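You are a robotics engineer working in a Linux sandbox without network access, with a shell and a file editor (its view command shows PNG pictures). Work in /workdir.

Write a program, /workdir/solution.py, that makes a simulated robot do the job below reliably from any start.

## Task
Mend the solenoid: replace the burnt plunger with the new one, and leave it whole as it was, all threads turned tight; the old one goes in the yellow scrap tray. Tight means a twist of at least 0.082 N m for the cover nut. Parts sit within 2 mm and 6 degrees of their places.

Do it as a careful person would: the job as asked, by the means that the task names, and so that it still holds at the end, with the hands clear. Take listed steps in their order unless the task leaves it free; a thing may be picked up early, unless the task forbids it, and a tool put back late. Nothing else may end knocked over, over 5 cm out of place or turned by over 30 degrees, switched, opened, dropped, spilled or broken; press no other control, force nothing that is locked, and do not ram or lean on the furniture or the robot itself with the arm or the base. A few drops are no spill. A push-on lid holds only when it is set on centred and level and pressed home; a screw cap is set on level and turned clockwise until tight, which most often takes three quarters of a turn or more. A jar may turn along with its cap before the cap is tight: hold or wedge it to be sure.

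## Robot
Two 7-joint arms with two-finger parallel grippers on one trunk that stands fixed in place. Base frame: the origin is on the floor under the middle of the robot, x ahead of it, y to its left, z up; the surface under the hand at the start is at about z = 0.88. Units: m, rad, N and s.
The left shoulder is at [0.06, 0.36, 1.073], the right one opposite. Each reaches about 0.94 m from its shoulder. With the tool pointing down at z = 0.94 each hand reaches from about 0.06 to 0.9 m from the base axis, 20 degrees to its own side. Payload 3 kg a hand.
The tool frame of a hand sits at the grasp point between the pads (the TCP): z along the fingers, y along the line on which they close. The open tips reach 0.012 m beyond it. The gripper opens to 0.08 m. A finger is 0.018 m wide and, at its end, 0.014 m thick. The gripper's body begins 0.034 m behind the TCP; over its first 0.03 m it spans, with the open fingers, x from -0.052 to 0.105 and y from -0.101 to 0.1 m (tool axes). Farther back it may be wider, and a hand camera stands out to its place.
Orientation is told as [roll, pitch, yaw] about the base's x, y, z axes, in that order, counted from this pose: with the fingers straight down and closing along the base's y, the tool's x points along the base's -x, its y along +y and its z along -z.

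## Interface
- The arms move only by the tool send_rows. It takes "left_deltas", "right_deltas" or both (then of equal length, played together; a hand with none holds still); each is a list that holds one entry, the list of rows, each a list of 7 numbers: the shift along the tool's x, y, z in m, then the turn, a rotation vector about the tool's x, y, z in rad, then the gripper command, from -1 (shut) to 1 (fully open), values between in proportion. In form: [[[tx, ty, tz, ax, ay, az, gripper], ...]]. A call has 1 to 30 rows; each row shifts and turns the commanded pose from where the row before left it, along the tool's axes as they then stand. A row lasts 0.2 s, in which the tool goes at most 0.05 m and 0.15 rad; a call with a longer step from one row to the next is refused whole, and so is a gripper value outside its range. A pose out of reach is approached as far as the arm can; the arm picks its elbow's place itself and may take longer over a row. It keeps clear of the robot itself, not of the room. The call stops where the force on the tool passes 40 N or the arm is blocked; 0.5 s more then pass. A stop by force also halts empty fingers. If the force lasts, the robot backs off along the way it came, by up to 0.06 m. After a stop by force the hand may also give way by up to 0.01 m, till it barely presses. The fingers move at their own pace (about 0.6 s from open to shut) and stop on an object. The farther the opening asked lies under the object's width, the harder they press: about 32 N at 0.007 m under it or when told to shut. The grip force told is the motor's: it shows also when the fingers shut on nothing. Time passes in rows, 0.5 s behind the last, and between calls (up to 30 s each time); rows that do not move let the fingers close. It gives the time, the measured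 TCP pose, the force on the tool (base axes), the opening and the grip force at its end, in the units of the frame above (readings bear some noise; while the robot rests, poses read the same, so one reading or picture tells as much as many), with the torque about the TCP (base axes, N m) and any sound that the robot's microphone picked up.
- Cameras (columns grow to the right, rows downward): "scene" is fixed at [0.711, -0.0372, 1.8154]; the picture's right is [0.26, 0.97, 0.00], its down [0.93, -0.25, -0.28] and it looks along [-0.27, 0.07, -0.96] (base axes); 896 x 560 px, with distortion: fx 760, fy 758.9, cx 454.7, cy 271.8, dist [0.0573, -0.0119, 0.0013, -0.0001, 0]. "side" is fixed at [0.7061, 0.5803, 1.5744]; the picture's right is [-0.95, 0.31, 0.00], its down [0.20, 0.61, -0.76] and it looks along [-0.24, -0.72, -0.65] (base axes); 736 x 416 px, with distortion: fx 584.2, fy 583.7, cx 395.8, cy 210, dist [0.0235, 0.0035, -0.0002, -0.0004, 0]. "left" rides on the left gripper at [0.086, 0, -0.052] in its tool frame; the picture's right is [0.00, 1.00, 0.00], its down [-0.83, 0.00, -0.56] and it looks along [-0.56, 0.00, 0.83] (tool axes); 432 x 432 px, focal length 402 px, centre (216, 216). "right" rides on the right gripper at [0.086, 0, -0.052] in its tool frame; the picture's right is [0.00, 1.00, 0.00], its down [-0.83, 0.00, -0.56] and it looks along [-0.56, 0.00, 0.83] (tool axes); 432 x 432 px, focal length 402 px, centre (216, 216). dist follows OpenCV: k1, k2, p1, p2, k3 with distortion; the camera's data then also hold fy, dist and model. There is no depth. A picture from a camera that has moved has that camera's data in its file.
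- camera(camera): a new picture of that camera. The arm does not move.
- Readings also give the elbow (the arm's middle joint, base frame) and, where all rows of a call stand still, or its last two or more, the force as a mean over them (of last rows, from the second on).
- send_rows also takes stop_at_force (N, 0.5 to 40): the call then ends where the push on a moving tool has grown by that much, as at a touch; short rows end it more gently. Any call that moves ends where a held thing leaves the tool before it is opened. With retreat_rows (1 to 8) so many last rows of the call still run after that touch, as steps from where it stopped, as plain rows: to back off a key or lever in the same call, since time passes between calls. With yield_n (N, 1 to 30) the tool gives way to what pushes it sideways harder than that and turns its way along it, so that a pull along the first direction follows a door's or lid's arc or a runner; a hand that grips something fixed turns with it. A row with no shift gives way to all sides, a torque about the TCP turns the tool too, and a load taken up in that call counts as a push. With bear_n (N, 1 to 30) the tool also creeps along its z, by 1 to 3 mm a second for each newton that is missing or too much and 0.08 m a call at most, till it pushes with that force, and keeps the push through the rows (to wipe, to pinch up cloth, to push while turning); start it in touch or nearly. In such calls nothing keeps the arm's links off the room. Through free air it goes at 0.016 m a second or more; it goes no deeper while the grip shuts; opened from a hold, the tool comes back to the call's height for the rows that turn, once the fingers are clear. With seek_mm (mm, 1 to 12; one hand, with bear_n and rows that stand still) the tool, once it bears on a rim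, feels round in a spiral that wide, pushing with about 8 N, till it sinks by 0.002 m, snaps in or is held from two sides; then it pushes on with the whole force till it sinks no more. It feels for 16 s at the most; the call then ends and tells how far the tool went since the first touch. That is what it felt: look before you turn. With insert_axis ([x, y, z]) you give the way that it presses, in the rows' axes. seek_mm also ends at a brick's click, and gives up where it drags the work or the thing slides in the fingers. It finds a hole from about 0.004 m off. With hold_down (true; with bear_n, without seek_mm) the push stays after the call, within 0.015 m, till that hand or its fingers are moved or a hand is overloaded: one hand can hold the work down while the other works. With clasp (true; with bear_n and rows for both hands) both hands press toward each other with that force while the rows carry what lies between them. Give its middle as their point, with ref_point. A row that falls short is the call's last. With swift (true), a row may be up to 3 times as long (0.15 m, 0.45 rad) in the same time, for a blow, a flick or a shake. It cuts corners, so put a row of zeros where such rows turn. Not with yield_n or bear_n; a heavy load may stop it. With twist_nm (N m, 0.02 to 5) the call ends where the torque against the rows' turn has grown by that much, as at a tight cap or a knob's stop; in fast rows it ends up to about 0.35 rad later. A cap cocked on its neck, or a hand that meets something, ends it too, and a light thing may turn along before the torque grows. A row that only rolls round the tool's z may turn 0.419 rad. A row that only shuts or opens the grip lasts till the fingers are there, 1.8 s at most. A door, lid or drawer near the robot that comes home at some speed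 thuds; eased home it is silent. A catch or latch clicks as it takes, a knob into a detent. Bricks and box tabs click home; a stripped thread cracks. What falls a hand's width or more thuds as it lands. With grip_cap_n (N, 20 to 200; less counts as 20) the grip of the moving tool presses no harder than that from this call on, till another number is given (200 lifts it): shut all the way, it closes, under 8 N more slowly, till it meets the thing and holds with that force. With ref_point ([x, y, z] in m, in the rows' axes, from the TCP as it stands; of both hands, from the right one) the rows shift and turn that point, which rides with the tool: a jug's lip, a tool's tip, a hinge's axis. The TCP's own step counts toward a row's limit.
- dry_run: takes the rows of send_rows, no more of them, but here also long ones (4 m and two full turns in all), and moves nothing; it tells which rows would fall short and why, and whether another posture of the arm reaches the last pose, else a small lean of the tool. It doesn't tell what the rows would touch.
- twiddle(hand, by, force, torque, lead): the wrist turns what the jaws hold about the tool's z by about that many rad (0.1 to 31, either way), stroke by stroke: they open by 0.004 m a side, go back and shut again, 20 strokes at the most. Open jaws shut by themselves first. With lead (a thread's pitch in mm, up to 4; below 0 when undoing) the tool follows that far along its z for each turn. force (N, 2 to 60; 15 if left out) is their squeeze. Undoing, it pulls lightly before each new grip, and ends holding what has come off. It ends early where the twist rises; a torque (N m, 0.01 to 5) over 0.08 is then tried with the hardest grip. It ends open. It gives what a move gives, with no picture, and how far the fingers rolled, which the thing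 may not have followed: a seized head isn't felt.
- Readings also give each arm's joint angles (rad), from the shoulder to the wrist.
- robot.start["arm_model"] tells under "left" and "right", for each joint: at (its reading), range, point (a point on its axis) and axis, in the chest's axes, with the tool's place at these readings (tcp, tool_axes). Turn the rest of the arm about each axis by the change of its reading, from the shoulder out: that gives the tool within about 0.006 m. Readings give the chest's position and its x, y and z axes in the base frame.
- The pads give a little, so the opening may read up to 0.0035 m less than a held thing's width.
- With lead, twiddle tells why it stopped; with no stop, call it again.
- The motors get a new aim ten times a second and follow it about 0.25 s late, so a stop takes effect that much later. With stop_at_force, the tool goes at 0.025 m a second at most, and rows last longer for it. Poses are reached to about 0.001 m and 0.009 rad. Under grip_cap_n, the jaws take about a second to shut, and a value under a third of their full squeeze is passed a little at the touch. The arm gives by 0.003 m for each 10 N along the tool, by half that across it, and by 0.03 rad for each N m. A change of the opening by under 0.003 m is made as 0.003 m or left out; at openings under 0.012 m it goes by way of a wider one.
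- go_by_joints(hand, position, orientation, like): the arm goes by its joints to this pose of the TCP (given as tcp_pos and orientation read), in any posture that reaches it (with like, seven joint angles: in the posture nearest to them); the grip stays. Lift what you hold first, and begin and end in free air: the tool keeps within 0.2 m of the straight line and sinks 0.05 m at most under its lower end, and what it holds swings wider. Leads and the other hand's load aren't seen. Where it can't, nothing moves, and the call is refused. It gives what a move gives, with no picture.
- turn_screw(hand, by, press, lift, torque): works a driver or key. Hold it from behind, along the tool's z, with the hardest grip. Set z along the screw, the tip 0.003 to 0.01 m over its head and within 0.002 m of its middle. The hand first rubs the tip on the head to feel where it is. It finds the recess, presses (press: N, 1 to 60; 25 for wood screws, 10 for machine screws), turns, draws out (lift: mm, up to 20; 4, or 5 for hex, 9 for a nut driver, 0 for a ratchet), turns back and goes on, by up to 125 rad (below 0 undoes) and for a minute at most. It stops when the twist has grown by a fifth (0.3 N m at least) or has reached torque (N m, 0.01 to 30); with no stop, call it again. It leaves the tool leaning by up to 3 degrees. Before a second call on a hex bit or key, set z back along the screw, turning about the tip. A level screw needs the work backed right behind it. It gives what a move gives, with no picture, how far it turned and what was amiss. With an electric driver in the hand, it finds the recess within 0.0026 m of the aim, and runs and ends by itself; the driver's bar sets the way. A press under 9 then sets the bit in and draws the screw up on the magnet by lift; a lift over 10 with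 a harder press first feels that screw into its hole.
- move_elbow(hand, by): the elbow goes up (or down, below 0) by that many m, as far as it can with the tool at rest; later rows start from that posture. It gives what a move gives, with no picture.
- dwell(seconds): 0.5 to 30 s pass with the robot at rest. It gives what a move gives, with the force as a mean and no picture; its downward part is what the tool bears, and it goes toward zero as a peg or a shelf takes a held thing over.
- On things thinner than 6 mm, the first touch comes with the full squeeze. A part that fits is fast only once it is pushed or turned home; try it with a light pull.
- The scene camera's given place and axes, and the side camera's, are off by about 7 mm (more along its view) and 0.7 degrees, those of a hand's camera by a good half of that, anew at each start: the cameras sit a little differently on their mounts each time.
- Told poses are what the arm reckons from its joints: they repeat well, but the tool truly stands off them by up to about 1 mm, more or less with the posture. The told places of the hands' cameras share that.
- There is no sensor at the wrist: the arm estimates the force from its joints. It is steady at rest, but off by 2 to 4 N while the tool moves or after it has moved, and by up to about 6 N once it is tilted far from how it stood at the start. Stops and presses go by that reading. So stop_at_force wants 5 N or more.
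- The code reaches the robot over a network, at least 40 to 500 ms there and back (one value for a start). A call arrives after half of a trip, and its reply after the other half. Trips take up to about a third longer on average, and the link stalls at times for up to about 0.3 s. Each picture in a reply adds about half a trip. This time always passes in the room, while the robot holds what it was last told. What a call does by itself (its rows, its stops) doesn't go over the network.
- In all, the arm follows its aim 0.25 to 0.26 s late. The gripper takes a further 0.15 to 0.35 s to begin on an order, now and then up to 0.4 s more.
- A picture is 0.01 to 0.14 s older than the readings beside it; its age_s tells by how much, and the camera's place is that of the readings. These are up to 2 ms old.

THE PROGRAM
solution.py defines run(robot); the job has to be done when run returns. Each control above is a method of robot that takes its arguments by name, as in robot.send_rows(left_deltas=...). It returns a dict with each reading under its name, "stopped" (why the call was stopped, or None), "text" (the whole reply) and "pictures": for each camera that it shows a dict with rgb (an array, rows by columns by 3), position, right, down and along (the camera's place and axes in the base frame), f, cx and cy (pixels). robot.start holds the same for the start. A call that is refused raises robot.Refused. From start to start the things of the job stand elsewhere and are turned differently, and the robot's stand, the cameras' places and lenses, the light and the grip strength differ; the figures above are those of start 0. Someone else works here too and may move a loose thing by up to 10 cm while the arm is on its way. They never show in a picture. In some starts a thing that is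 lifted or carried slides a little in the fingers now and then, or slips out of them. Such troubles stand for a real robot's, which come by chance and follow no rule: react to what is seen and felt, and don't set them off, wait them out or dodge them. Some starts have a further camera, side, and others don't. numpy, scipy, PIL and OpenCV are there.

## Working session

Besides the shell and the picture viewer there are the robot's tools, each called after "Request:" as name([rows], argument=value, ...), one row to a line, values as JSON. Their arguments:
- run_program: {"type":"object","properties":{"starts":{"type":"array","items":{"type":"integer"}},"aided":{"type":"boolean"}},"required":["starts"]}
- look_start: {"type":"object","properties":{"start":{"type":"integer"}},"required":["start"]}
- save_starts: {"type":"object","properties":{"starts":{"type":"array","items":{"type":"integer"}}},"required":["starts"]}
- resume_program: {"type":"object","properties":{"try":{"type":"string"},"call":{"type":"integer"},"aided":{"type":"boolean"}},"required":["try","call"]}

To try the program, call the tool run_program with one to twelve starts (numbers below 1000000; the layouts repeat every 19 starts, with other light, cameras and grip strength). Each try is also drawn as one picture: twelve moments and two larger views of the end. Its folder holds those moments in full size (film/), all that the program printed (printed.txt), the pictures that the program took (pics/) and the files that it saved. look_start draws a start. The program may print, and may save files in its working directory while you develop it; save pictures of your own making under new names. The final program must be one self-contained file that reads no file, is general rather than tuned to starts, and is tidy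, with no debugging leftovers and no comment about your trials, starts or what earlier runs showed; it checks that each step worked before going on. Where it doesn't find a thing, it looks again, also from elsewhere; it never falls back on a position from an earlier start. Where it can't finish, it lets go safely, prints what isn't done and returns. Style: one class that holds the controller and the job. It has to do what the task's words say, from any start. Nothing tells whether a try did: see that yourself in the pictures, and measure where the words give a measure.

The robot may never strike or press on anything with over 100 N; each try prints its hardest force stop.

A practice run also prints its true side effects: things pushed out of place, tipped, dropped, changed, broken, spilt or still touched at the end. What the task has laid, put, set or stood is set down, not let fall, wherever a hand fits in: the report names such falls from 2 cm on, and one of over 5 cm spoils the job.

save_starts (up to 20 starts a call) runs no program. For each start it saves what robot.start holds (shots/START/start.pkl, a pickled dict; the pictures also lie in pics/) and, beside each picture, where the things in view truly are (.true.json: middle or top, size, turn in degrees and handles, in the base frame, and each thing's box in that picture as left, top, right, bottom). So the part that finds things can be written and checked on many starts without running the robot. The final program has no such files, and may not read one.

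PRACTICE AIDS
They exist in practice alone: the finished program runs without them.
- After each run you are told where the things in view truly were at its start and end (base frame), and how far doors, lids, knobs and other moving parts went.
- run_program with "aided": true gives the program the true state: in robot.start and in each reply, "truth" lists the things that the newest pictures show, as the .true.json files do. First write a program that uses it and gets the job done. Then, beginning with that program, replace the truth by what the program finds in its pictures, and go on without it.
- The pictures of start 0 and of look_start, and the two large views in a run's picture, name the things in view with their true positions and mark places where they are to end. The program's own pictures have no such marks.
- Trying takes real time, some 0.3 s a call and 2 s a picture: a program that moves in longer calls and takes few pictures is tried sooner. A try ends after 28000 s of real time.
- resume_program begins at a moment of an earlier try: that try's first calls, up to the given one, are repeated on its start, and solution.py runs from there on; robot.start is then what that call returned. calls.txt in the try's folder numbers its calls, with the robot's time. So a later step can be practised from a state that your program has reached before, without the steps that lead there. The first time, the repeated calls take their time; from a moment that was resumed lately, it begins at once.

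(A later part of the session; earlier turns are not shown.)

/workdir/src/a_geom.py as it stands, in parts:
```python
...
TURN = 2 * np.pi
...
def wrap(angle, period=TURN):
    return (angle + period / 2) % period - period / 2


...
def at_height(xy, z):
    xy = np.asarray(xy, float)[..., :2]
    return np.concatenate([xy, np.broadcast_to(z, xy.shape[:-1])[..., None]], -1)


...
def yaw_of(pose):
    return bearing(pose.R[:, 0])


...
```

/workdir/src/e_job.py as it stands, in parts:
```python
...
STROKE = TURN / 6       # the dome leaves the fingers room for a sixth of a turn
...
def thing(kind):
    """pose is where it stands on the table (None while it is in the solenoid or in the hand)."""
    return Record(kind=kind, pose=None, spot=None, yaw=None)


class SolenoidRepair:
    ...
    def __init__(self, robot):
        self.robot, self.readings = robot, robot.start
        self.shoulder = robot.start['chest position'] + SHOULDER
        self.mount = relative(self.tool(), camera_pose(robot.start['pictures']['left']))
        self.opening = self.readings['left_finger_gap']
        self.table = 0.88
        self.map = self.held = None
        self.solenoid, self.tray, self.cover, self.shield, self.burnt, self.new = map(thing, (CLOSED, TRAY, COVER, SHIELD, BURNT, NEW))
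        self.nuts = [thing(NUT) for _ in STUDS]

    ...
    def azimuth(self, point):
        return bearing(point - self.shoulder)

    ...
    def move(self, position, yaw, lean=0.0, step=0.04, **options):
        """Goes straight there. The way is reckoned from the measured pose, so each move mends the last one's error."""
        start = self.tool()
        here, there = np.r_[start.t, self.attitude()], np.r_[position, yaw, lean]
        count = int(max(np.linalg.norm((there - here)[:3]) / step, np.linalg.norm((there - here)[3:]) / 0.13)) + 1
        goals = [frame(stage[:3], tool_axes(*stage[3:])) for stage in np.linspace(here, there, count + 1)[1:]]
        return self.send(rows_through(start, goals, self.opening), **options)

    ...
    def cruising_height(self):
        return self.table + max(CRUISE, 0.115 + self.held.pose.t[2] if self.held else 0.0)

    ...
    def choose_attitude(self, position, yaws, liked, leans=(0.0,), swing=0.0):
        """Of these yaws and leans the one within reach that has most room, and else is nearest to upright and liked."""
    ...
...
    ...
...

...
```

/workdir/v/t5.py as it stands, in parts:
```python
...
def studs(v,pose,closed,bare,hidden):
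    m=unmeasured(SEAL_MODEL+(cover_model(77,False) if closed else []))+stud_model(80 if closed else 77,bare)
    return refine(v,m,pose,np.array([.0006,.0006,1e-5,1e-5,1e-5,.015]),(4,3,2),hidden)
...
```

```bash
    def choose_spot(self, item):
        """Keeps a patch of bare table near the solenoid for the item, with a yaw at which the gripper fits there."""
        if item.spot and self.spot_is_free(item, item.spot, 0.85):
            return
        cells, room = self.map.cells[::5, ::5].reshape(-1, 3), self.map.room[::5, ::5].ravel()
        cost = apart(cells, self.solenoid.pose.t) - 2 * np.minimum(room, item.kind.room + 0.03)
        for squeeze in (1.0, 0.85):
            usable = np.flatnonzero((room > squeeze * (item.kind.room + 0.01)) & (apart(cells, self.shoulder) > 0.36))
            for cell in cells[usable[np.argsort(cost[usable])]]:
                for turn in (0.0, -0.5, 0.5, -1.0, 1.0):
                    item.spot = Record(t=cell, yaw=self.azimuth(cell) + turn)
                    if self.spot_is_free(item, item.spot, squeeze):
                        return
        raise Failure(f'there is no room on the table for the {item.kind.name}')

    # ------------------------------------------------------------ looking

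    def look(self):
        tool = self.tool()
        picture = self.robot.camera(camera='left')['pictures']['left']
        return make_view(picture, compose(tool, self.mount), tool, self.readings['left_finger_gap'])

    def look_at(self, point, distance, turn=0.0, lean=0.0):
        """Looks at the point from this far, as nearly from the side asked for as the arm's reach allows."""
        for share in np.linspace(0, 1, 11):
            yaw = self.azimuth(point) + turn * (1 - share)
            tilt = lean - 0.6 * share
            axes = tool_axes(yaw, tilt)
            position = point - axes @ (self.mount.t + distance * self.mount.R[:, 2])
            if self.reaches(position, yaw, tilt):
                break
        self.travel(position, yaw, tilt)
        if position[2] < self.cruising_height() - 0.005:
            self.move(position, yaw, tilt)
        return self.look()

    def look_from_above(self):
        self.park()
        picture = self.robot.camera(camera='scene')['pictures']['scene']
        return make_view(picture, camera_pose(picture))

    def hidden(self):
        return [hull(self.held.kind, self.carried())] if self.held else []

    def see(self, item, view):
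        """Updates the item's pose if the view shows it about where it was; tells whether it does."""
        if item.kind is NUT:
            top, quality = nut_near(view, item.pose.t + NUT.centre * UP, 0.008)
            fit = upright(top - NUT.centre * UP, nut_yaw(view, top)) if quality > 0.72 else None
            self.trace('see nut', quality, fit and (fit.t - item.pose.t) * 1e3)  # dev
        else:
            fit = track(view, item.kind, item.pose, self.hidden())
            self.trace('see', item.kind.name, fit and fit.quality, fit and (fit.t - item.pose.t) * 1e3)  # dev
        item.pose = fit or item.pose
        return fit is not None

    def sightings(self, item, view, near):
        if item.kind is not NUT:
            return [fit for fit in find_part(view, item.kind, self.table, self.hidden())
                    if fit.quality > (GOOD_FIT if view.tool else 0.4) and apart(fit.t, self.shoulder) < 1.1]
        taken = [(nut.pose, 0.012) for nut in self.nuts if nut is not item] + [(self.solenoid.pose, 0.06), (self.cover.pose, 0.048)]
        return [nut for nut in find_nuts(view, self.table, near, 0.14) if nut.quality > 0.78
                and all(apart(nut.t, pose.t) > room for pose, room in taken if pose)]

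    def search_views(self, near, overhead):
        """Views of the table, ever farther from a place, each with the point at its middle."""
        if near is not None:
            for distance, turn in ((0.24, 0.0), (0.32, -1.2)):
                yield self.look_at(near, distance, turn, 0.3), near
        if overhead:
            yield self.look_from_above(), None
        points = [at_height(self.shoulder[:2] + radius * heading(angle), self.table)
                  for radius in (0.5, 0.72) for angle in np.arange(-1.0, 0.6, 0.17 / radius)]
        for point in points if near is None else sorted(points, key=lambda point: apart(point, near)):
            yield self.look_at(point, 0.34, 0.0, 0.3), point

    def search(self, item, near=None):
        """Finds an item that isn't where it was last seen."""
        near = item.pose.t if item.pose else near
        self.trace('SEARCH', item.kind.name, near)  # dev
        for view, middle in self.search_views(near, item.kind is not NUT):
            for fit in self.sightings(item, view, middle):
                item.pose = counted_on(fit, item.pose or fit, item.kind)
                return
        raise Failure(f'the {item.kind.name} is nowhere to be seen')

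    def approach(self, item, plan, opening=None):
        """Goes above the item until it is seen at rest. plan gives the hand's position, yaw and lean from its pose."""
        for _ in range(2 * TRIES):
            before = item.pose
            self.travel(*plan(before), opening)
            if not self.see(item, self.look()):
                self.search(item)
            elif apart(item.pose.t, before.t) < 0.008:
                return plan(item.pose)
        raise Failure(f'the {item.kind.name} is not seen twice in one place')

    # ------------------------------------------------------------ getting ready

    def prepare(self):
        self.park_right_hand()
        view = self.look_from_above()
        for item in (self.solenoid, self.tray, self.new):
            item.pose = next(iter(self.sightings(item, view, None)), None)
        for item in (self.solenoid, self.tray, self.new):
            if not item.pose:
                self.search(item)
        self.attempt(self.calibrate)
        self.survey()
        for item in (self.cover, self.shield, *self.nuts):
            self.choose_spot(item)

    def calibrate(self):
        """Finds how the camera truly sits on the hand, and the table's height, from views round the solenoid."""
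        views = []
        for distance, turn, lean, opening in ((0.26, 0.0, 0.0, 0.052), (0.2, 0.0, -0.3, 0.019), (0.15, 1.4, 0.0, 0.052),
                                              (0.15, 0.0, 0.0, 0.019), (0.15, -1.5, 0.0, 0.052), (0.15, -3.0, 0.0, 0.019)):
            self.grip(opening)
            views.append(self.look_at(self.solenoid.pose.t + 0.08 * UP, distance, turn, lean))
            if len(views) == 2:
                self.mount = mount_by_fingers(views, self.mount)
                views[1].camera = compose(views[1].tool, self.mount)
            if len(views) <= 2:
                seen = self.sightings(self.solenoid, views[-1], None)
                self.solenoid.pose = seen[0] if seen else self.solenoid.pose
        for _ in range(2):
            for view in views:
                view.camera = compose(view.tool, self.mount)
            fits = [line_up(view, CLOSED, self.solenoid.pose) for view in views]
            self.trace('calib', [fit and round(fit.quality, 2) for fit in fits])  # dev
            if not all(fit and fit.quality > GOOD_FIT and apart(fit.t, fits[0].t) < 0.006 for fit in fits):
                self.search(self.solenoid)
                raise Setback('the views of the solenoid disagree')
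            self.mount, self.solenoid.pose = mount_by_solenoid(views, fits, self.mount)
        self.table = self.solenoid.pose.t[2]
        self.tray.pose.t[2] = self.new.pose.t[2] = self.table
        self.trace('table', self.table, 'mount', self.mount.t * 1e3)  # dev

    def survey(self):
        """Maps the table on a zigzag from the tray to well past the solenoid."""
        self.grip(0.08)
        angles = [self.azimuth(item.pose.t) for item in (self.solenoid, self.tray, self.new)]
        radius = np.clip(apart(self.solenoid.pose.t, self.shoulder) + 0.03, 0.55, 0.66)
        sweep = np.arange(min(angles) - 0.1, max(angles[0] + 0.65, max(angles) + 0.1), 0.07 / radius)
        points = [self.shoulder[:2] + (radius + 0.035 * (-1) ** number) * heading(angle) for number, angle in enumerate(sweep)]
        views = [self.look_at(at_height(point, self.table), 0.38, 0.0, 0.3) for point in points]
        self.map = map_table(views, self.table, np.mean(points, 0))

    # ------------------------------------------------------------ handling parts

    def attempt(self, action, *arguments):
        """Tries an action until it works; after a setback the hand draws clear, and lays down what it still holds."""
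        for _ in range(TRIES):
            try:
                return action(*arguments)
            except Setback as setback:
                print(f'Trying again: {setback}')
                self.trace('SETBACK', setback)  # dev
                self.draw_clear()
        raise Failure('it went wrong at every try')

    def draw_clear(self):
        if self.held and self.readings['left_finger_gap'] < self.held.kind.width - 3 * MM:
            self.held.item.lost_at, self.held = at_height(self.tool().t, self.table), None
        self.rise(max(self.cruising_height() - self.tool().t[2], 0.0), 0.01)
        if self.held:
            self.lay_down()

    def carried(self):
        return compose(self.tool(), self.held.pose)

    def hand_position(self, foot, yaw, lean):
        """Where the TCP has to be for the held part's foot to be at this place."""
        return foot - tool_axes(yaw, lean) @ self.held.pose.t

    def take_hold(self, item, pose):
        """Shuts the fingers on the item, which stands at this pose; they draw it to their middle."""
        self.grip(SHUT)
        if abs(self.readings['left_finger_gap'] - item.kind.width) > 2.5 * MM:
            raise Setback(f'the fingers missed the {item.kind.name}')
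        pose = relative(self.tool(), pose)
        pose.t[1] = 0.0
        self.held = Record(item=item, kind=item.kind, pose=pose, lean=round(self.attitude()[1], 1), mark=None)
        item.pose = None

    def lower(self, position, yaw, lean=0.0, step=0.005):
        """Goes down there until the hand feels something; gives how far above the place it ended."""
        for _ in range(3):
            before = self.tool().t[2]
            if self.move(position, yaw, lean, step, stop_at_force=TOUCH) or self.tool().t[2] < position[2] + 0.008:
                break
            if before - self.tool().t[2] < 2 * MM:
                break
        return self.tool().t[2] - position[2]

    def pick_up(self, item):
        """Takes the item from the table, and measures how it sits in the fingers."""
        kind = item.kind

        def plan(pose):
            grasp = at_height(pose.t, self.table + kind.grip)
            liked = self.azimuth(grasp) if item.yaw is None else item.yaw
            yaws = np.arange(0, TURN, kind.period or TURN / 24) + (yaw_of(pose) + np.pi if kind.period else liked)
            return grasp, *self.choose_attitude(grasp, yaws, liked, (0.0, -0.2, -0.3, -0.4, -0.5))

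        grasp, yaw, lean = self.approach(item, plan, kind.width + 0.012)
        if self.lower(grasp + 0.045 * UP, yaw, lean) > 0.003 or not self.see(item, self.look()) or apart(item.pose.t, grasp) > 0.004:
            raise Setback(f'the {kind.name} is no longer under the hand')
        yaw += wrap(yaw_of(item.pose) + np.pi - yaw, kind.period) if kind.period else 0.0
        grasp = at_height(item.pose.t, grasp[2])
        self.move(grasp + 0.022 * UP, yaw, lean, 0.01)
        if self.lower(grasp, yaw, lean) > 0.002:
            raise Setback(f'the fingers met something above the {kind.name}')
        self.take_hold(item, item.pose)
        self.held.mark = self.held_part(self.look())
        self.trace('held', kind.name, 'by far view', self.held.pose.t * 1e3, 'close', self.held.mark.t * 1e3, self.held.mark.quality, self.readings['left_finger_gap'])  # dev
        if kind is not NUT and self.held.mark.quality > GOOD_FIT:
            self.held.pose = self.held.mark
        self.rise(0.025, 0.008)

    def held_part(self, view):
        """How the held part appears to sit in the fingers, if it stands as it did."""
        kind, pose = self.held.kind, self.carried()
        if kind is NUT:
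            top, quality = nut_near(view, pose.t + NUT.centre * UP, 0.004)
            fit = frame(top - NUT.centre * UP, pose.R)
        else:
            fit = refine(view, kind.model, pose, standing_slack(kind, 0.001), (8, 4, 3, 2))
            quality = fit.quality
        seen = relative(view.tool, fit)
        seen.quality = quality
        return seen

    def check_hold(self, view):
        seen = self.held_part(view)
        change = relative(self.held.mark, seen)
        self.trace('hold', change.t * 1e3, np.degrees(yaw_of(change)), seen.quality)  # dev
        if np.linalg.norm(change.t) > 0.9 * MM or abs(yaw_of(change)) > 0.02 or seen.quality < 0.6 * self.held.mark.quality:
            raise Setback(f'the {self.held.kind.name} slid in the fingers')

    def set_down(self, foot, yaw, lean):
        """Lowers the held part until it stands at this place, lets go and draws back; gives where it stands."""
        position = self.hand_position(foot, yaw, lean)
        if self.lower(position + 0.012 * UP, yaw, lean) > 0.006 or self.lower(position - 0.004 * UP, yaw, lean, 0.002) > 0.016:
            raise Setback(f'something is in the way of the {self.held.kind.name}')
        pose, width = self.carried(), self.held.kind.width
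        self.trace('set down', self.held.kind.name, (pose.t - foot) * 1e3)  # dev
        self.held = None
        self.grip(width + 0.012)
        self.rise(0.055, 0.015)
        return upright(at_height(pose.t, foot[2]), yaw_of(pose))

    def lay_down(self):
        """Stands the held part on its spot and makes sure that it is there."""
        item, lean = self.held.item, self.held.lean
        self.choose_spot(item)
        item.yaw = item.spot.yaw
        self.travel(self.hand_position(item.spot.t, item.yaw, lean), item.yaw, lean)
        item.pose = self.set_down(item.spot.t, item.yaw, lean)
        if item.kind is not BURNT and not self.see(item, self.look()):
            self.search(item)

    # ------------------------------------------------------------ at the solenoid

    def on_solenoid(self, height, stud=None):
        return outward(self.solenoid.pose, at_height(np.zeros(2) if stud is None else STUDS[stud] * MM, height))

    def work_yaw(self, stud=None):
        """The hand's yaw at a stud, fingers beside the dome; or at the middle, fingers between the studs."""
        yaw = yaw_of(self.solenoid.pose) + np.pi
        item = self.solenoid if stud is None else self.nuts[stud]
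        if stud is None:
            yaws, liked, swing = yaw + np.arange(3) * TURN / 3, self.azimuth(self.solenoid.pose.t), 0.0
        else:
            liked, swing = yaw + stud * TURN / 3, STROKE / 2
            yaws = [liked, liked + np.pi]
        liked = getattr(item, 'work_yaw', liked)
        item.work_yaw = self.choose_attitude(self.on_solenoid(0.095, stud), yaws, liked, swing=swing)[0]
        return item.work_yaw

    def approach_solenoid(self, stud=None, turn=0.0, opening=None):
        self.approach(self.solenoid, lambda _: (self.on_solenoid(0.0, stud), self.work_yaw(stud) + turn, 0.0), opening)

    def watch_solenoid(self):
        """Follows the solenoid's small shifts from close by."""
        view, before = self.look(), self.solenoid.pose
        if not self.see(self.solenoid, view) or apart(self.solenoid.pose.t, before.t) > 0.006:
            raise Setback('the solenoid is not where it was')
        return view

    def reach_into(self, height, opening, stud=None, turn=0.0):
        """Brings the open fingers down round a part of the solenoid; gives how far above that height they stopped."""
        self.approach_solenoid(stud, turn, opening)
        self.lower(self.on_solenoid(0.125, stud), self.work_yaw(stud) + turn)
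        self.watch_solenoid()
        self.move(self.on_solenoid(0.112, stud), self.work_yaw(stud) + turn, step=0.01)
        return self.lower(self.on_solenoid(height, stud), self.work_yaw(stud) + turn, step=0.003)

    def take_out(self, item, height, opening):
        """Lifts the cover, the shield or a plunger out of the solenoid."""
        short = self.reach_into(height, opening)
        self.trace('take out', item.kind.name, short * 1e3, self.tool().t[2] - self.table)  # dev
        self.take_hold(item, upright(self.on_solenoid(item.kind.home), yaw_of(self.solenoid.pose)))
        self.lift_off()

    def lift_off(self):
        kind = self.held.kind
        if not self.rise(kind.mouth - kind.home + 0.004, 0.004, stop_at_force=12):
            raise Setback(f'the {kind.name} is caught')

    def seat(self, view, stud):
        """Where the held part has to go, by the studs: the seal and the cover have some play on them."""
        closed = self.solenoid.kind is CLOSED
        model = (unmeasured(SEAL_MODEL + (cover_model(77, False) if closed else []))
                 + stud_model(80 if closed else 77, [stud] if closed else range(3)))
        slack = np.array([0.5 * MM, 0.5 * MM, 1e-5, 1e-5, 1e-5, 1e-5 if closed else 0.012])
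        fit = refine(view, model, self.solenoid.pose, slack, (4, 3, 2), self.hidden())
        self.trace('studs', (fit.t - self.solenoid.pose.t) @ view.tool.R * 1e3, np.degrees(yaw_of(relative(self.solenoid.pose, fit))), len(fit.matches[0]))  # dev
        return upright(outward(fit, at_height(np.zeros(2) if stud is None else STUDS[stud] * MM, 0.0)), yaw_of(fit))

    def insert(self, stud=None, turn=0.0):
        """Slips the held part into its place with light, straight tries round the spot where it ought to enter."""
        kind = self.held.kind
        self.approach_solenoid(stud, turn)
        yaw = self.work_yaw(stud) + turn
        goal = max(kind.home - 0.003, ABOVE_SEAL - self.held.pose.t[2])
        for number, probe in enumerate(PROBES):
            if number % 4 == 0:
                self.move(self.hand_position(self.on_solenoid(0.108, stud), yaw, 0.0), yaw, step=0.015)
                view = self.watch_solenoid()
                self.check_hold(view)
                seat = self.seat(view, stud)
                if kind is COVER:
                    yaw = self.attitude()[0] + wrap(yaw_of(seat) - yaw_of(self.carried()), kind.period)
            aim = seat.t + upright(seat.t, yaw).R @ at_height(probe, 0.0) * (0.7 * MM if kind is NUT else 1.2 * MM)
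            for height in (0.007, 0.004, 0.002):
                self.lower(self.hand_position(aim + (kind.mouth + height) * UP, yaw, 0.0), yaw)
            off = (self.carried().t - seat.t) @ self.tool().R * 1e3  # dev
            self.lower(self.hand_position(aim + goal * UP, yaw, 0.0), yaw, step=0.0015)
            self.trace('PECK', kind.name, number, off[:2], 'z', round((self.carried().t[2] - seat.t[2]) * 1e3, 1))  # dev
            if self.carried().t[2] < seat.t[2] + max(goal, kind.home) + 0.003:
                return
            self.rise(0.004)
        raise Setback(f'the {kind.name} does not go in')

    def put_in(self, item):
        """Fits the new plunger, the shield or the cover."""
        self.fetch(item)
        self.insert()
        self.held = None
        self.grip(item.kind.width + 0.007)
        self.rise(0.045, 0.01)
        self.solenoid.kind = CLOSED if item is self.cover else OPEN
        if not self.is_home(item):
            raise Setback(f'the {item.kind.name} does not sit in its place')

    def fetch(self, item):
        """Picks the item up with the hand upright; one that is too far for that is brought nearer first."""
        if not item.pose:
            self.search(item, item.lost_at)
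        self.pick_up(item)
        if self.held.lean:
            self.lay_down()
            self.pick_up(item)

    def is_home(self, item):
        view = self.watch_solenoid()
        home = upright(self.on_solenoid(item.kind.home), yaw_of(self.solenoid.pose))
        around = [Record(**{**vars(solid), 'z': solid.z - item.kind.home}) for solid in unmeasured(OPEN.model)]
        fit = refine(view, item.kind.model + around, home, standing_slack(item.kind), (8, 4, 3, 2))
        self.trace('home', item.kind.name, (fit.t - home.t) * 1e3, fit.quality)  # dev
        return fit.quality > 0.3 and np.linalg.norm(fit.t - home.t) < 2.5 * MM

    # ------------------------------------------------------------ the nuts

    def strokes(self, stud, count, way, raised):
        """Turns the nut clockwise (way 1) or back (-1), from so many strokes above its seat; gives where it ends."""
        roll = (0, 0, way * STROKE / 3)
        stroke = [row(SHUT)] + 3 * [row(SHUT, turn=roll)] + [row(NUT_OPENING)] + 3 * [row(NUT_OPENING, turn=np.negative(roll))]
        for done in range(0, count, 7):
            self.centre_on(stud, way, raised)
            self.send(min(count - done, 7) * stroke)
            raised -= way * min(count - done, 7)
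            self.watch_solenoid()
        return raised

    def grip_height(self, raised):
        return NUT.home + NUT.grip + (np.clip(raised, 0, THREAD_STROKES) - THREAD_STROKES) * PITCH / 6

    def centre_on(self, stud, way, raised):
        self.move(self.on_solenoid(self.grip_height(raised), stud), self.work_yaw(stud) + way * STROKE / 2, step=0.01)

    def nut_is_loose(self):
        """Pulls lightly on the nut: the hand rises only if it comes along."""
        self.grip(SHUT)
        before = self.tool().t[2]
        self.rise(2 * MM)
        self.send([row(SHUT)])
        self.trace('pull', (self.tool().t[2] - before) * 1e3, self.readings['left_finger_gap'])  # dev
        loose = self.tool().t[2] - before > 1.2 * MM
        self.rise(-2 * MM)
        return loose

    def remove_nut(self, stud):
        nut = self.nuts[stud]
        if self.reach_into(self.grip_height(0), NUT_OPENING, stud) > 0.002:
            raise Setback('the fingers met something above the nut')
        self.grip(SHUT)
        self.send(3 * [row(SHUT, turn=(0, 0, -STROKE / 6))])
        self.grip(NUT_OPENING)
        raised = self.strokes(stud, THREAD_STROKES + 1, -1, 0)
        for _ in range(TRIES):
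            self.centre_on(stud, -1, raised)
            if self.nut_is_loose():
                break
            self.grip(NUT_OPENING)
            raised = self.strokes(stud, 3, -1, raised)
        else:
            raise Setback('the nut does not come off')
        self.take_hold(nut, upright(self.on_solenoid(NUT.home, stud), self.attitude()[0]))
        self.lift_off()
        self.lay_down()

    def twist(self, angle, torque):
        """Turns the nut on by up to this angle; tells whether the torque was reached."""
        self.grip(SHUT)
        self.readings = self.robot.twiddle(hand='left', by=angle, force=30, torque=torque, lead=PITCH / MM)
        self.opening = NUT_OPENING
        self.trace('twist', torque, round(np.degrees(self.attitude()[0] - self.nuts_yaw), 1), self.readings['text'].split('chest axes')[1].split('\n')[1:])  # dev
        return 'rose to the torque' in self.readings['text']

    def fit_nut(self, stud):
        self.fetch(self.nuts[stud])
        self.insert(stud, STROKE / 2)
        self.send([row(SHUT, (0, 0, 0.5 * MM))] + 8 * [row(SHUT, turn=(0, 0, STROKE / 8))])
        self.held = None
        self.grip(NUT_OPENING)
        raised = self.strokes(stud, THREAD_STROKES - 3, 1, THREAD_STROKES - 1)
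        for _ in range(THREAD_STROKES):
            self.centre_on(stud, 1, raised)
            self.nuts_yaw = self.work_yaw(stud)  # dev
            if self.twist(STROKE, TIGHT):
                break
            raised -= 1
        else:
            raise Failure('the nut does not draw tight')
        self.look()  # dev
        self.twist(0.25, 1.4 * TIGHT)
        self.rise(0.03, 0.01)
        self.watch_solenoid()

    # ------------------------------------------------------------ the job

    def remove_cover(self):
        self.take_out(self.cover, COVER.home + COVER.grip, 0.054)
        self.solenoid.kind = OPEN
        self.lay_down()

    def remove_shield(self):
        self.take_out(self.shield, 0.0885, 0.025)
        self.lay_down()

    def scrap_plunger(self):
        self.take_out(self.burnt, 0.084, 0.0155)

        def plan(pose):
            foot = pose.t + 0.004 * UP - 0.015 * at_height(heading(self.azimuth(pose.t)), 0.0)
            liked = self.azimuth(foot)
            yaw, lean = self.choose_attitude(foot + BURNT.grip * UP, liked + np.arange(-3, 4) * 0.3, liked, (0.0, -0.1, -0.2))
            return self.hand_position(foot, yaw, lean), yaw, lean

        position, yaw, lean = self.approach(self.tray, plan)
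        self.move(at_height(position, self.tool().t[2]), yaw, lean)
        self.set_down(position + tool_axes(yaw, lean) @ self.held.pose.t, yaw, lean)
        self.look()  # dev

    def steps(self):
        studs = range(len(STUDS))
        return ([(f'take off cover nut {stud + 1}', self.remove_nut, stud) for stud in studs]
                + [('take off the cover', self.remove_cover), ('take out the arc shield', self.remove_shield),
                   ('put the burnt plunger in the scrap tray', self.scrap_plunger)]
                + [(f'fit the {item.kind.name}', self.put_in, item) for item in (self.new, self.shield, self.cover)]
                + [(f'screw on cover nut {stud + 1}', self.fit_nut, stud) for stud in studs])

    def mend(self):
        steps = [('find the parts', self.prepare)] + self.steps()
        try:
            while steps:
                self.trace('STEP', steps[0][0])  # dev
                self.attempt(*steps[0][1:])
                steps.pop(0)
            print('The solenoid is mended.')
        except (Failure, Setback, self.robot.Refused) as reason:
            print(f'Giving up: {reason}. Not done: ' + '; '.join(step[0] for step in steps) + '.')
            self.trace('FAIL', reason)  # dev
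        self.leave()

    def leave(self):
        try:
            self.draw_clear()
            self.park()
        except (Failure, Setback, self.robot.Refused) as reason:
            print(f'The hand stays where it is: {reason}.')


def run(robot):
    SolenoidRepair(robot).mend()
E
cat > dev/hooks.py <<'E'


import pickle, traceback
np.set_printoptions(precision=2, suppress=True, linewidth=200)
class Spy:
    def __init__(s, robot): s.r = robot; s.start = robot.start; s.Refused = robot.Refused; s.log = []; s.last = robot.start; s.owner = None; s.n = 0; s.tag = ''; s.out = open('trace.txt', 'w')
    def __getattr__(s, name):
        def call(**kw):
            o = getattr(s.r, name)(**kw); s.n += 1
            if 'left_tcp_pos' in o: s.last = o
            for l in o['text'].split('\n'):
                if 'ound' in l and 'round' not in l: s.say('SOUND', l[:120])
            if o.get('stopped') and 'as much as' not in o['stopped'] and name != 'twiddle': s.say('STOP', o['stopped'][:130])
            if name == 'camera':
                c = kw['camera']; pic = dict(o['pictures'][c]); pic['rgb'] = cv2.imencode('.png', pic['rgb'])[1]
                s.log.append(dict(tag=s.tag, cam=c, pic=pic, truth=o.get('truth'), call=s.n, mount=(s.owner.mount.t, s.owner.mount.R), read={k: v for k, v in s.last.items() if k not in ('pictures', 'text', 'truth', 'arm_model')}))
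            return o
        return call
    def say(s, *a): print('%4.0f c%d p%d' % (s.last['time'], s.n, len(s.log) - 1), *[round(x, 4) if isinstance(x, float) else x for x in a], file=s.out, flush=True)
class Dev(SolenoidRepair):
    def trace(s, *a):
        if a[0] == 'STEP': s.robot.tag = a[1]
        s.robot.say(*[float(x) if isinstance(x, np.floating) else x for x in a])
def run(robot):
    spy = Spy(robot); job = spy.owner = Dev(spy)
    try: job.mend()
    finally:
        m = job.map
        pickle.dump(spy.log, open('log.pkl', 'wb'))
        pickle.dump(dict(map=m and dict(corner=m.corner, room=np.float16(m.room), heights=np.float16(m.heights)), table=job.table, spots=[(i.kind.name, i.spot.t, i.spot.yaw) for i in (job.cover, job.shield, job.new, *job.nuts) if i.spot]), open('state.pkl', 'wb'))
E
cat > build.py <<'E'
import sys,glob,re
src=''.join(open(f).read() for f in sorted(glob.glob('/workdir/src/*.py')))
if len(sys.argv)>1 and sys.argv[1]=='final':
    src=''.join(l for l in src.splitlines(True) if not l.rstrip().endswith('# dev'))
else:
    src+=open('/workdir/dev/hooks.py').read()+''.join(open(f).read() for f in sys.argv[1:])
open('/workdir/solution.py','w').write(src); compile(src,'solution.py','exec'); print(src.count('\n'),'lines')
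E
python build.py; python -m pyflakes solution.py 2>&1 | head; df -h /workdir | tail -1; du -sh runs
```

```text
1284 lines
python3.13: No module named pyflakes
/dev/vda        252G  2.6G   79G   4% /
1.1G	runs
```

```bash
cd /workdir; python - <<'E'
s=open('src/e_job.py').read()
i=s.index('    def work_yaw'); j=s.index('    def watch_solenoid')
s=s[:i]+'''    def work_yaw(self):
        return self.side + wrap(yaw_of(self.solenoid.pose) - self.side, STROKE)

    def approach_solenoid(self, stud=None, turn=0.0, opening=None):
        """Goes above a stud with the fingers beside the dome, or above the middle with them between the studs."""
        def plan(pose):
            place, yaw = self.on_solenoid(0.095, stud), yaw_of(pose) + np.pi
            if stud is None:
                liked = self.azimuth(place) if self.solenoid.yaw is None else self.solenoid.yaw
                self.side = self.solenoid.yaw = self.choose_attitude(place, yaw + np.arange(3) * TURN / 3, liked)[0]
            else:
                yaw += stud * TURN / 3
                self.side = self.choose_attitude(place, [yaw, yaw + np.pi], yaw, swing=STROKE / 2)[0]
            return place, self.side + turn, 0.0

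        self.move(at_height(self.approach(self.solenoid, plan, opening)[0], self.cruising_height()), self.side + turn)

'''+s[j:]
s=s.replace('self.work_yaw(stud)','self.work_yaw()').replace('self.map = self.held = None','self.map = self.held = self.side = None')
s=s.replace('Record(kind=kind, pose=None, spot=None, yaw=None)','Record(kind=kind, pose=None, spot=None, yaw=None, lost_at=None)')
open('src/e_job.py','w').write(s)
E
python build.py
```

```text
1285 lines
```

Request:
run_program(starts=[0,1,13], aided=true)

```text
start 0: the program ran to its end; ended at 1075 s after 446 calls; force stops 0; side effects: none; picture: runs/016_start0/film.png
truly, at the start (base frame, m): solenoid body middle [0.683, 0.088, 0.927], turned -123.0 degrees; new plunger middle [0.587, 0.001, 0.911], turned 172.0 degrees; cover seal middle [0.684, 0.087, 0.954], turned -123.0 degrees; solenoid cover middle [0.685, 0.087, 0.966], turned -123.0 degrees; cover nut middle [0.711, 0.07, 0.965], turned -123.0 degrees; cover nut middle [0.68, 0.129, 0.965], turned -123.0 degrees; cover nut middle [0.644, 0.073, 0.965], turned -123.0 degrees; yellow scrap tray top [0.529, -0.106, 0.884], turned -147.0 degrees; vice jaw middle [0.588, -0.345, 0.958], slid to 0.03 (shut 0.0, open 0.09); yellow scrap tray middle [0.529, -0.106, 0.894], turned -147.0 degrees; vice handle middle [0.527, -0.407, 0.942], turned to 2160.0 degrees (shut 0.0, open 6480.0); rusty rotor middle [0.766, -0.101, 0.929], turned -135.0 degrees; wooden plunger block middle [0.542, 0.071, 0.891], turned -137.0 degrees
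truly, at the end (base frame, m): solenoid body middle [0.685, 0.089, 0.927], turned -122.0 degrees; new plunger middle [0.681, 0.092, 0.931], turned -63.0 degrees; cover seal middle [0.686, 0.088, 0.954], turned -122.0 degrees; solenoid cover middle [0.687, 0.087, 0.966], turned -122.0 degrees; cover nut middle [0.807, 0.283, 0.885], turned 24.0 degrees; cover nut middle [0.682, 0.13, 0.965], turned 5.0 degrees; cover nut middle [0.695, 0.294, 0.886], turned 137.0 degrees; burnt plunger middle [0.519, -0.096, 0.915], turned 148.0 degrees; yellow scrap tray top [0.529, -0.106, 0.884], turned -147.0 degrees
truly, parts that move: vice jaw slides from 0 (shut) to 90 (open) mm: 30 at the start, 30 to 30 on the way, 30 at the end; vice handle turns from 0 (shut) to 6480 (open) degrees: 2160 at the start, 2160 to 2160 on the way, 2160 at the end; upper right drawer slides from 0 (shut) to 320 (open) mm: 0 at the start, 0 to 0 on the way, 0 at the end; lower right drawer slides from 0 (shut) to 320 (open) mm: 0 at the start, 0 to 0 on the way, 0 at the end
Trying again: the cover nut slid in the fingers
Trying again: the cover nut slid in the fingers
Trying again: the cover nut slid in the fingers
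Giving up: the cover nut slipped out of the fingers. Not done: screw on cover nut 2; screw on cover nut 3.

start 1: the program ran to its end; ended at 1348 s after 489 calls; force stops 0; side effects: none; picture: runs/016_start1/film.png
truly, at the start (base frame, m): solenoid body middle [0.585, 0.065, 0.927], turned -116.0 degrees; new plunger middle [0.696, 0.054, 0.911], turned 170.0 degrees; cover seal middle [0.586, 0.064, 0.954], turned -116.0 degrees; solenoid cover middle [0.587, 0.064, 0.966], turned -116.0 degrees; cover nut middle [0.615, 0.05, 0.965], turned -116.0 degrees; cover nut middle [0.577, 0.105, 0.965], turned -116.0 degrees; cover nut middle [0.548, 0.045, 0.965], turned -116.0 degrees; yellow scrap tray top [0.655, -0.192, 0.884], turned -117.0 degrees; yellow scrap tray middle [0.655, -0.192, 0.894], turned -117.0 degrees; wooden plunger block middle [0.637, -0.059, 0.891], turned -107.0 degrees; vice jaw middle [0.91, -0.278, 0.958], slid to 0.03 (shut 0.0, open 0.09); rusty rotor middle [0.863, 0.02, 0.929], turned -90.0 degrees; shaft nut middle [0.865, 0.28, 1.026], turned -70.0 degrees; ribbed pulley middle [0.865, 0.28, 1.017], turned -70.0 degrees; vice handle middle [0.91, -0.366, 0.942], turned to 2160.0 degrees (shut 0.0, open 6480.0); pulley-up alternator middle [0.865, 0.28, 0.956], turned -70.0 degrees
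truly, at the end (base frame, m): solenoid body middle [0.583, 0.067, 0.927], turned -112.0 degrees; new plunger middle [0.578, 0.069, 0.931], turned -97.0 degrees; cover seal middle [0.584, 0.066, 0.954], turned -112.0 degrees; solenoid cover middle [0.585, 0.066, 0.966], turned -112.0 degrees; cover nut middle [0.614, 0.054, 0.97], turned -82.0 degrees; cover nut middle [0.572, 0.107, 0.965], turned 20.0 degrees; cover nut middle [0.548, 0.045, 0.965], turned -162.0 degrees; burnt plunger middle [0.645, -0.182, 0.915], turned -72.0 degrees; yellow scrap tray top [0.655, -0.192, 0.884], turned -117.0 degrees
truly, parts that move: vice jaw slides from 0 (shut) to 90 (open) mm: 30 at the start, 30 to 30 on the way, 30 at the end; vice handle turns from 0 (shut) to 6480 (open) degrees: 2160 at the start, 2160 to 2160 on the way, 2160 at the end; upper right drawer slides from 0 (shut) to 320 (open) mm: 0 at the start, 0 to 0 on the way, 0 at the end; lower right drawer slides from 0 (shut) to 320 (open) mm: 0 at the start, 0 to 0 on the way, 0 at the end; upper middle drawer slides from 0 (shut) to 320 (open) mm: 0 at the start, 0 to 0 on the way, 0 at the end
Trying again: the arc shield is no longer under the hand
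Trying again: the solenoid is not where it was
Giving up: the cover nut is nowhere to be seen. Not done: screw on cover nut 3.

start 13: the program ran to its end; ended at 1307 s after 548 calls; force stops 0; side effects: none; picture: runs/016_start13/film.png
truly, at the start (base frame, m): solenoid body middle [0.68, 0.14, 0.927], turned -81.0 degrees; new plunger middle [0.765, -0.107, 0.911], turned -162.0 degrees; cover seal middle [0.682, 0.14, 0.954], turned -81.0 degrees; solenoid cover middle [0.683, 0.141, 0.966], turned -81.0 degrees; cover nut middle [0.713, 0.146, 0.965], turned -81.0 degrees; cover nut middle [0.651, 0.169, 0.965], turned -81.0 degrees; cover nut middle [0.662, 0.103, 0.965], turned -81.0 degrees; yellow scrap tray top [0.643, -0.204, 0.884], turned -76.0 degrees; wooden plunger block middle [0.574, -0.066, 0.891], turned -59.0 degrees; yellow scrap tray middle [0.643, -0.204, 0.894], turned -76.0 degrees; rusty rotor middle [0.863, 0.02, 0.929], turned -90.0 degrees; shaft nut middle [0.865, 0.28, 1.026], turned -70.0 degrees; ribbed pulley middle [0.865, 0.28, 1.017], turned -70.0 degrees; vice jaw middle [0.91, -0.278, 0.958], slid to 0.03 (shut 0.0, open 0.09); fitted regulator middle [0.841, 0.5, 1.022], turned -90.0 degrees; regulator screw middle [0.851, 0.476, 1.009], turned -90.0 degrees
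truly, at the end (base frame, m): solenoid body middle [0.685, 0.137, 0.927], turned -79.0 degrees; new plunger middle [0.68, 0.136, 0.931], turned -149.0 degrees; cover seal middle [0.687, 0.138, 0.954], turned -78.0 degrees; solenoid cover middle [0.688, 0.138, 0.966], turned -78.0 degrees; cover nut middle [0.718, 0.144, 0.965], turned -123.0 degrees; cover nut middle [0.655, 0.165, 0.965], turned 51.0 degrees; cover nut middle [0.668, 0.1, 0.965], turned 50.0 degrees; burnt plunger middle [0.633, -0.194, 0.915], turned -74.0 degrees; yellow scrap tray top [0.643, -0.204, 0.884], turned -76.0 degrees
truly, parts that move: vice jaw slides from 0 (shut) to 90 (open) mm: 30 at the start, 30 to 30 on the way, 30 at the end; upper right drawer slides from 0 (shut) to 320 (open) mm: 0 at the start, 0 to 0 on the way, 0 at the end; upper middle drawer slides from 0 (shut) to 320 (open) mm: 0 at the start, 0 to 0 on the way, 0 at the end; lower right drawer slides from 0 (shut) to 320 (open) mm: 0 at the start, 0 to 0 on the way, 0 at the end; vice handle turns from 0 (shut) to 6480 (open) degrees: 2160 at the start, 2160 to 2160 on the way, 2160 at the end
Trying again: the new plunger slid in the fingers
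Trying again: the new plunger slid in the fingers
The solenoid is mended.
```

```bash
cd /workdir; ls; ls runs | tail -8; wc -l src/*.py dev/*.py
```

```text
build.py
dev
lm.py
mont.py
my
pics
runs
shots
solution.py
src
start0
summ.py
v
zoom.py
012_start7
012_start8
013_start1
014_start1
015_start1
016_start0
016_start1
016_start13
   81 src/a_geom.py
   83 src/b_parts.py
  188 src/c_vision.py
  231 src/d_find.py
  672 src/e_job.py
   88 dev/base.py
   20 dev/e1.py
   19 dev/e10.py
   15 dev/e11.py
   14 dev/e12.py
   28 dev/e2.py
   24 dev/e3.py
   20 dev/e4.py
   32 dev/e5.py
   18 dev/e6.py
   30 dev/e7.py
   38 dev/e8.py
  149 dev/e9.py
   30 dev/hooks.py
 1780 total
```

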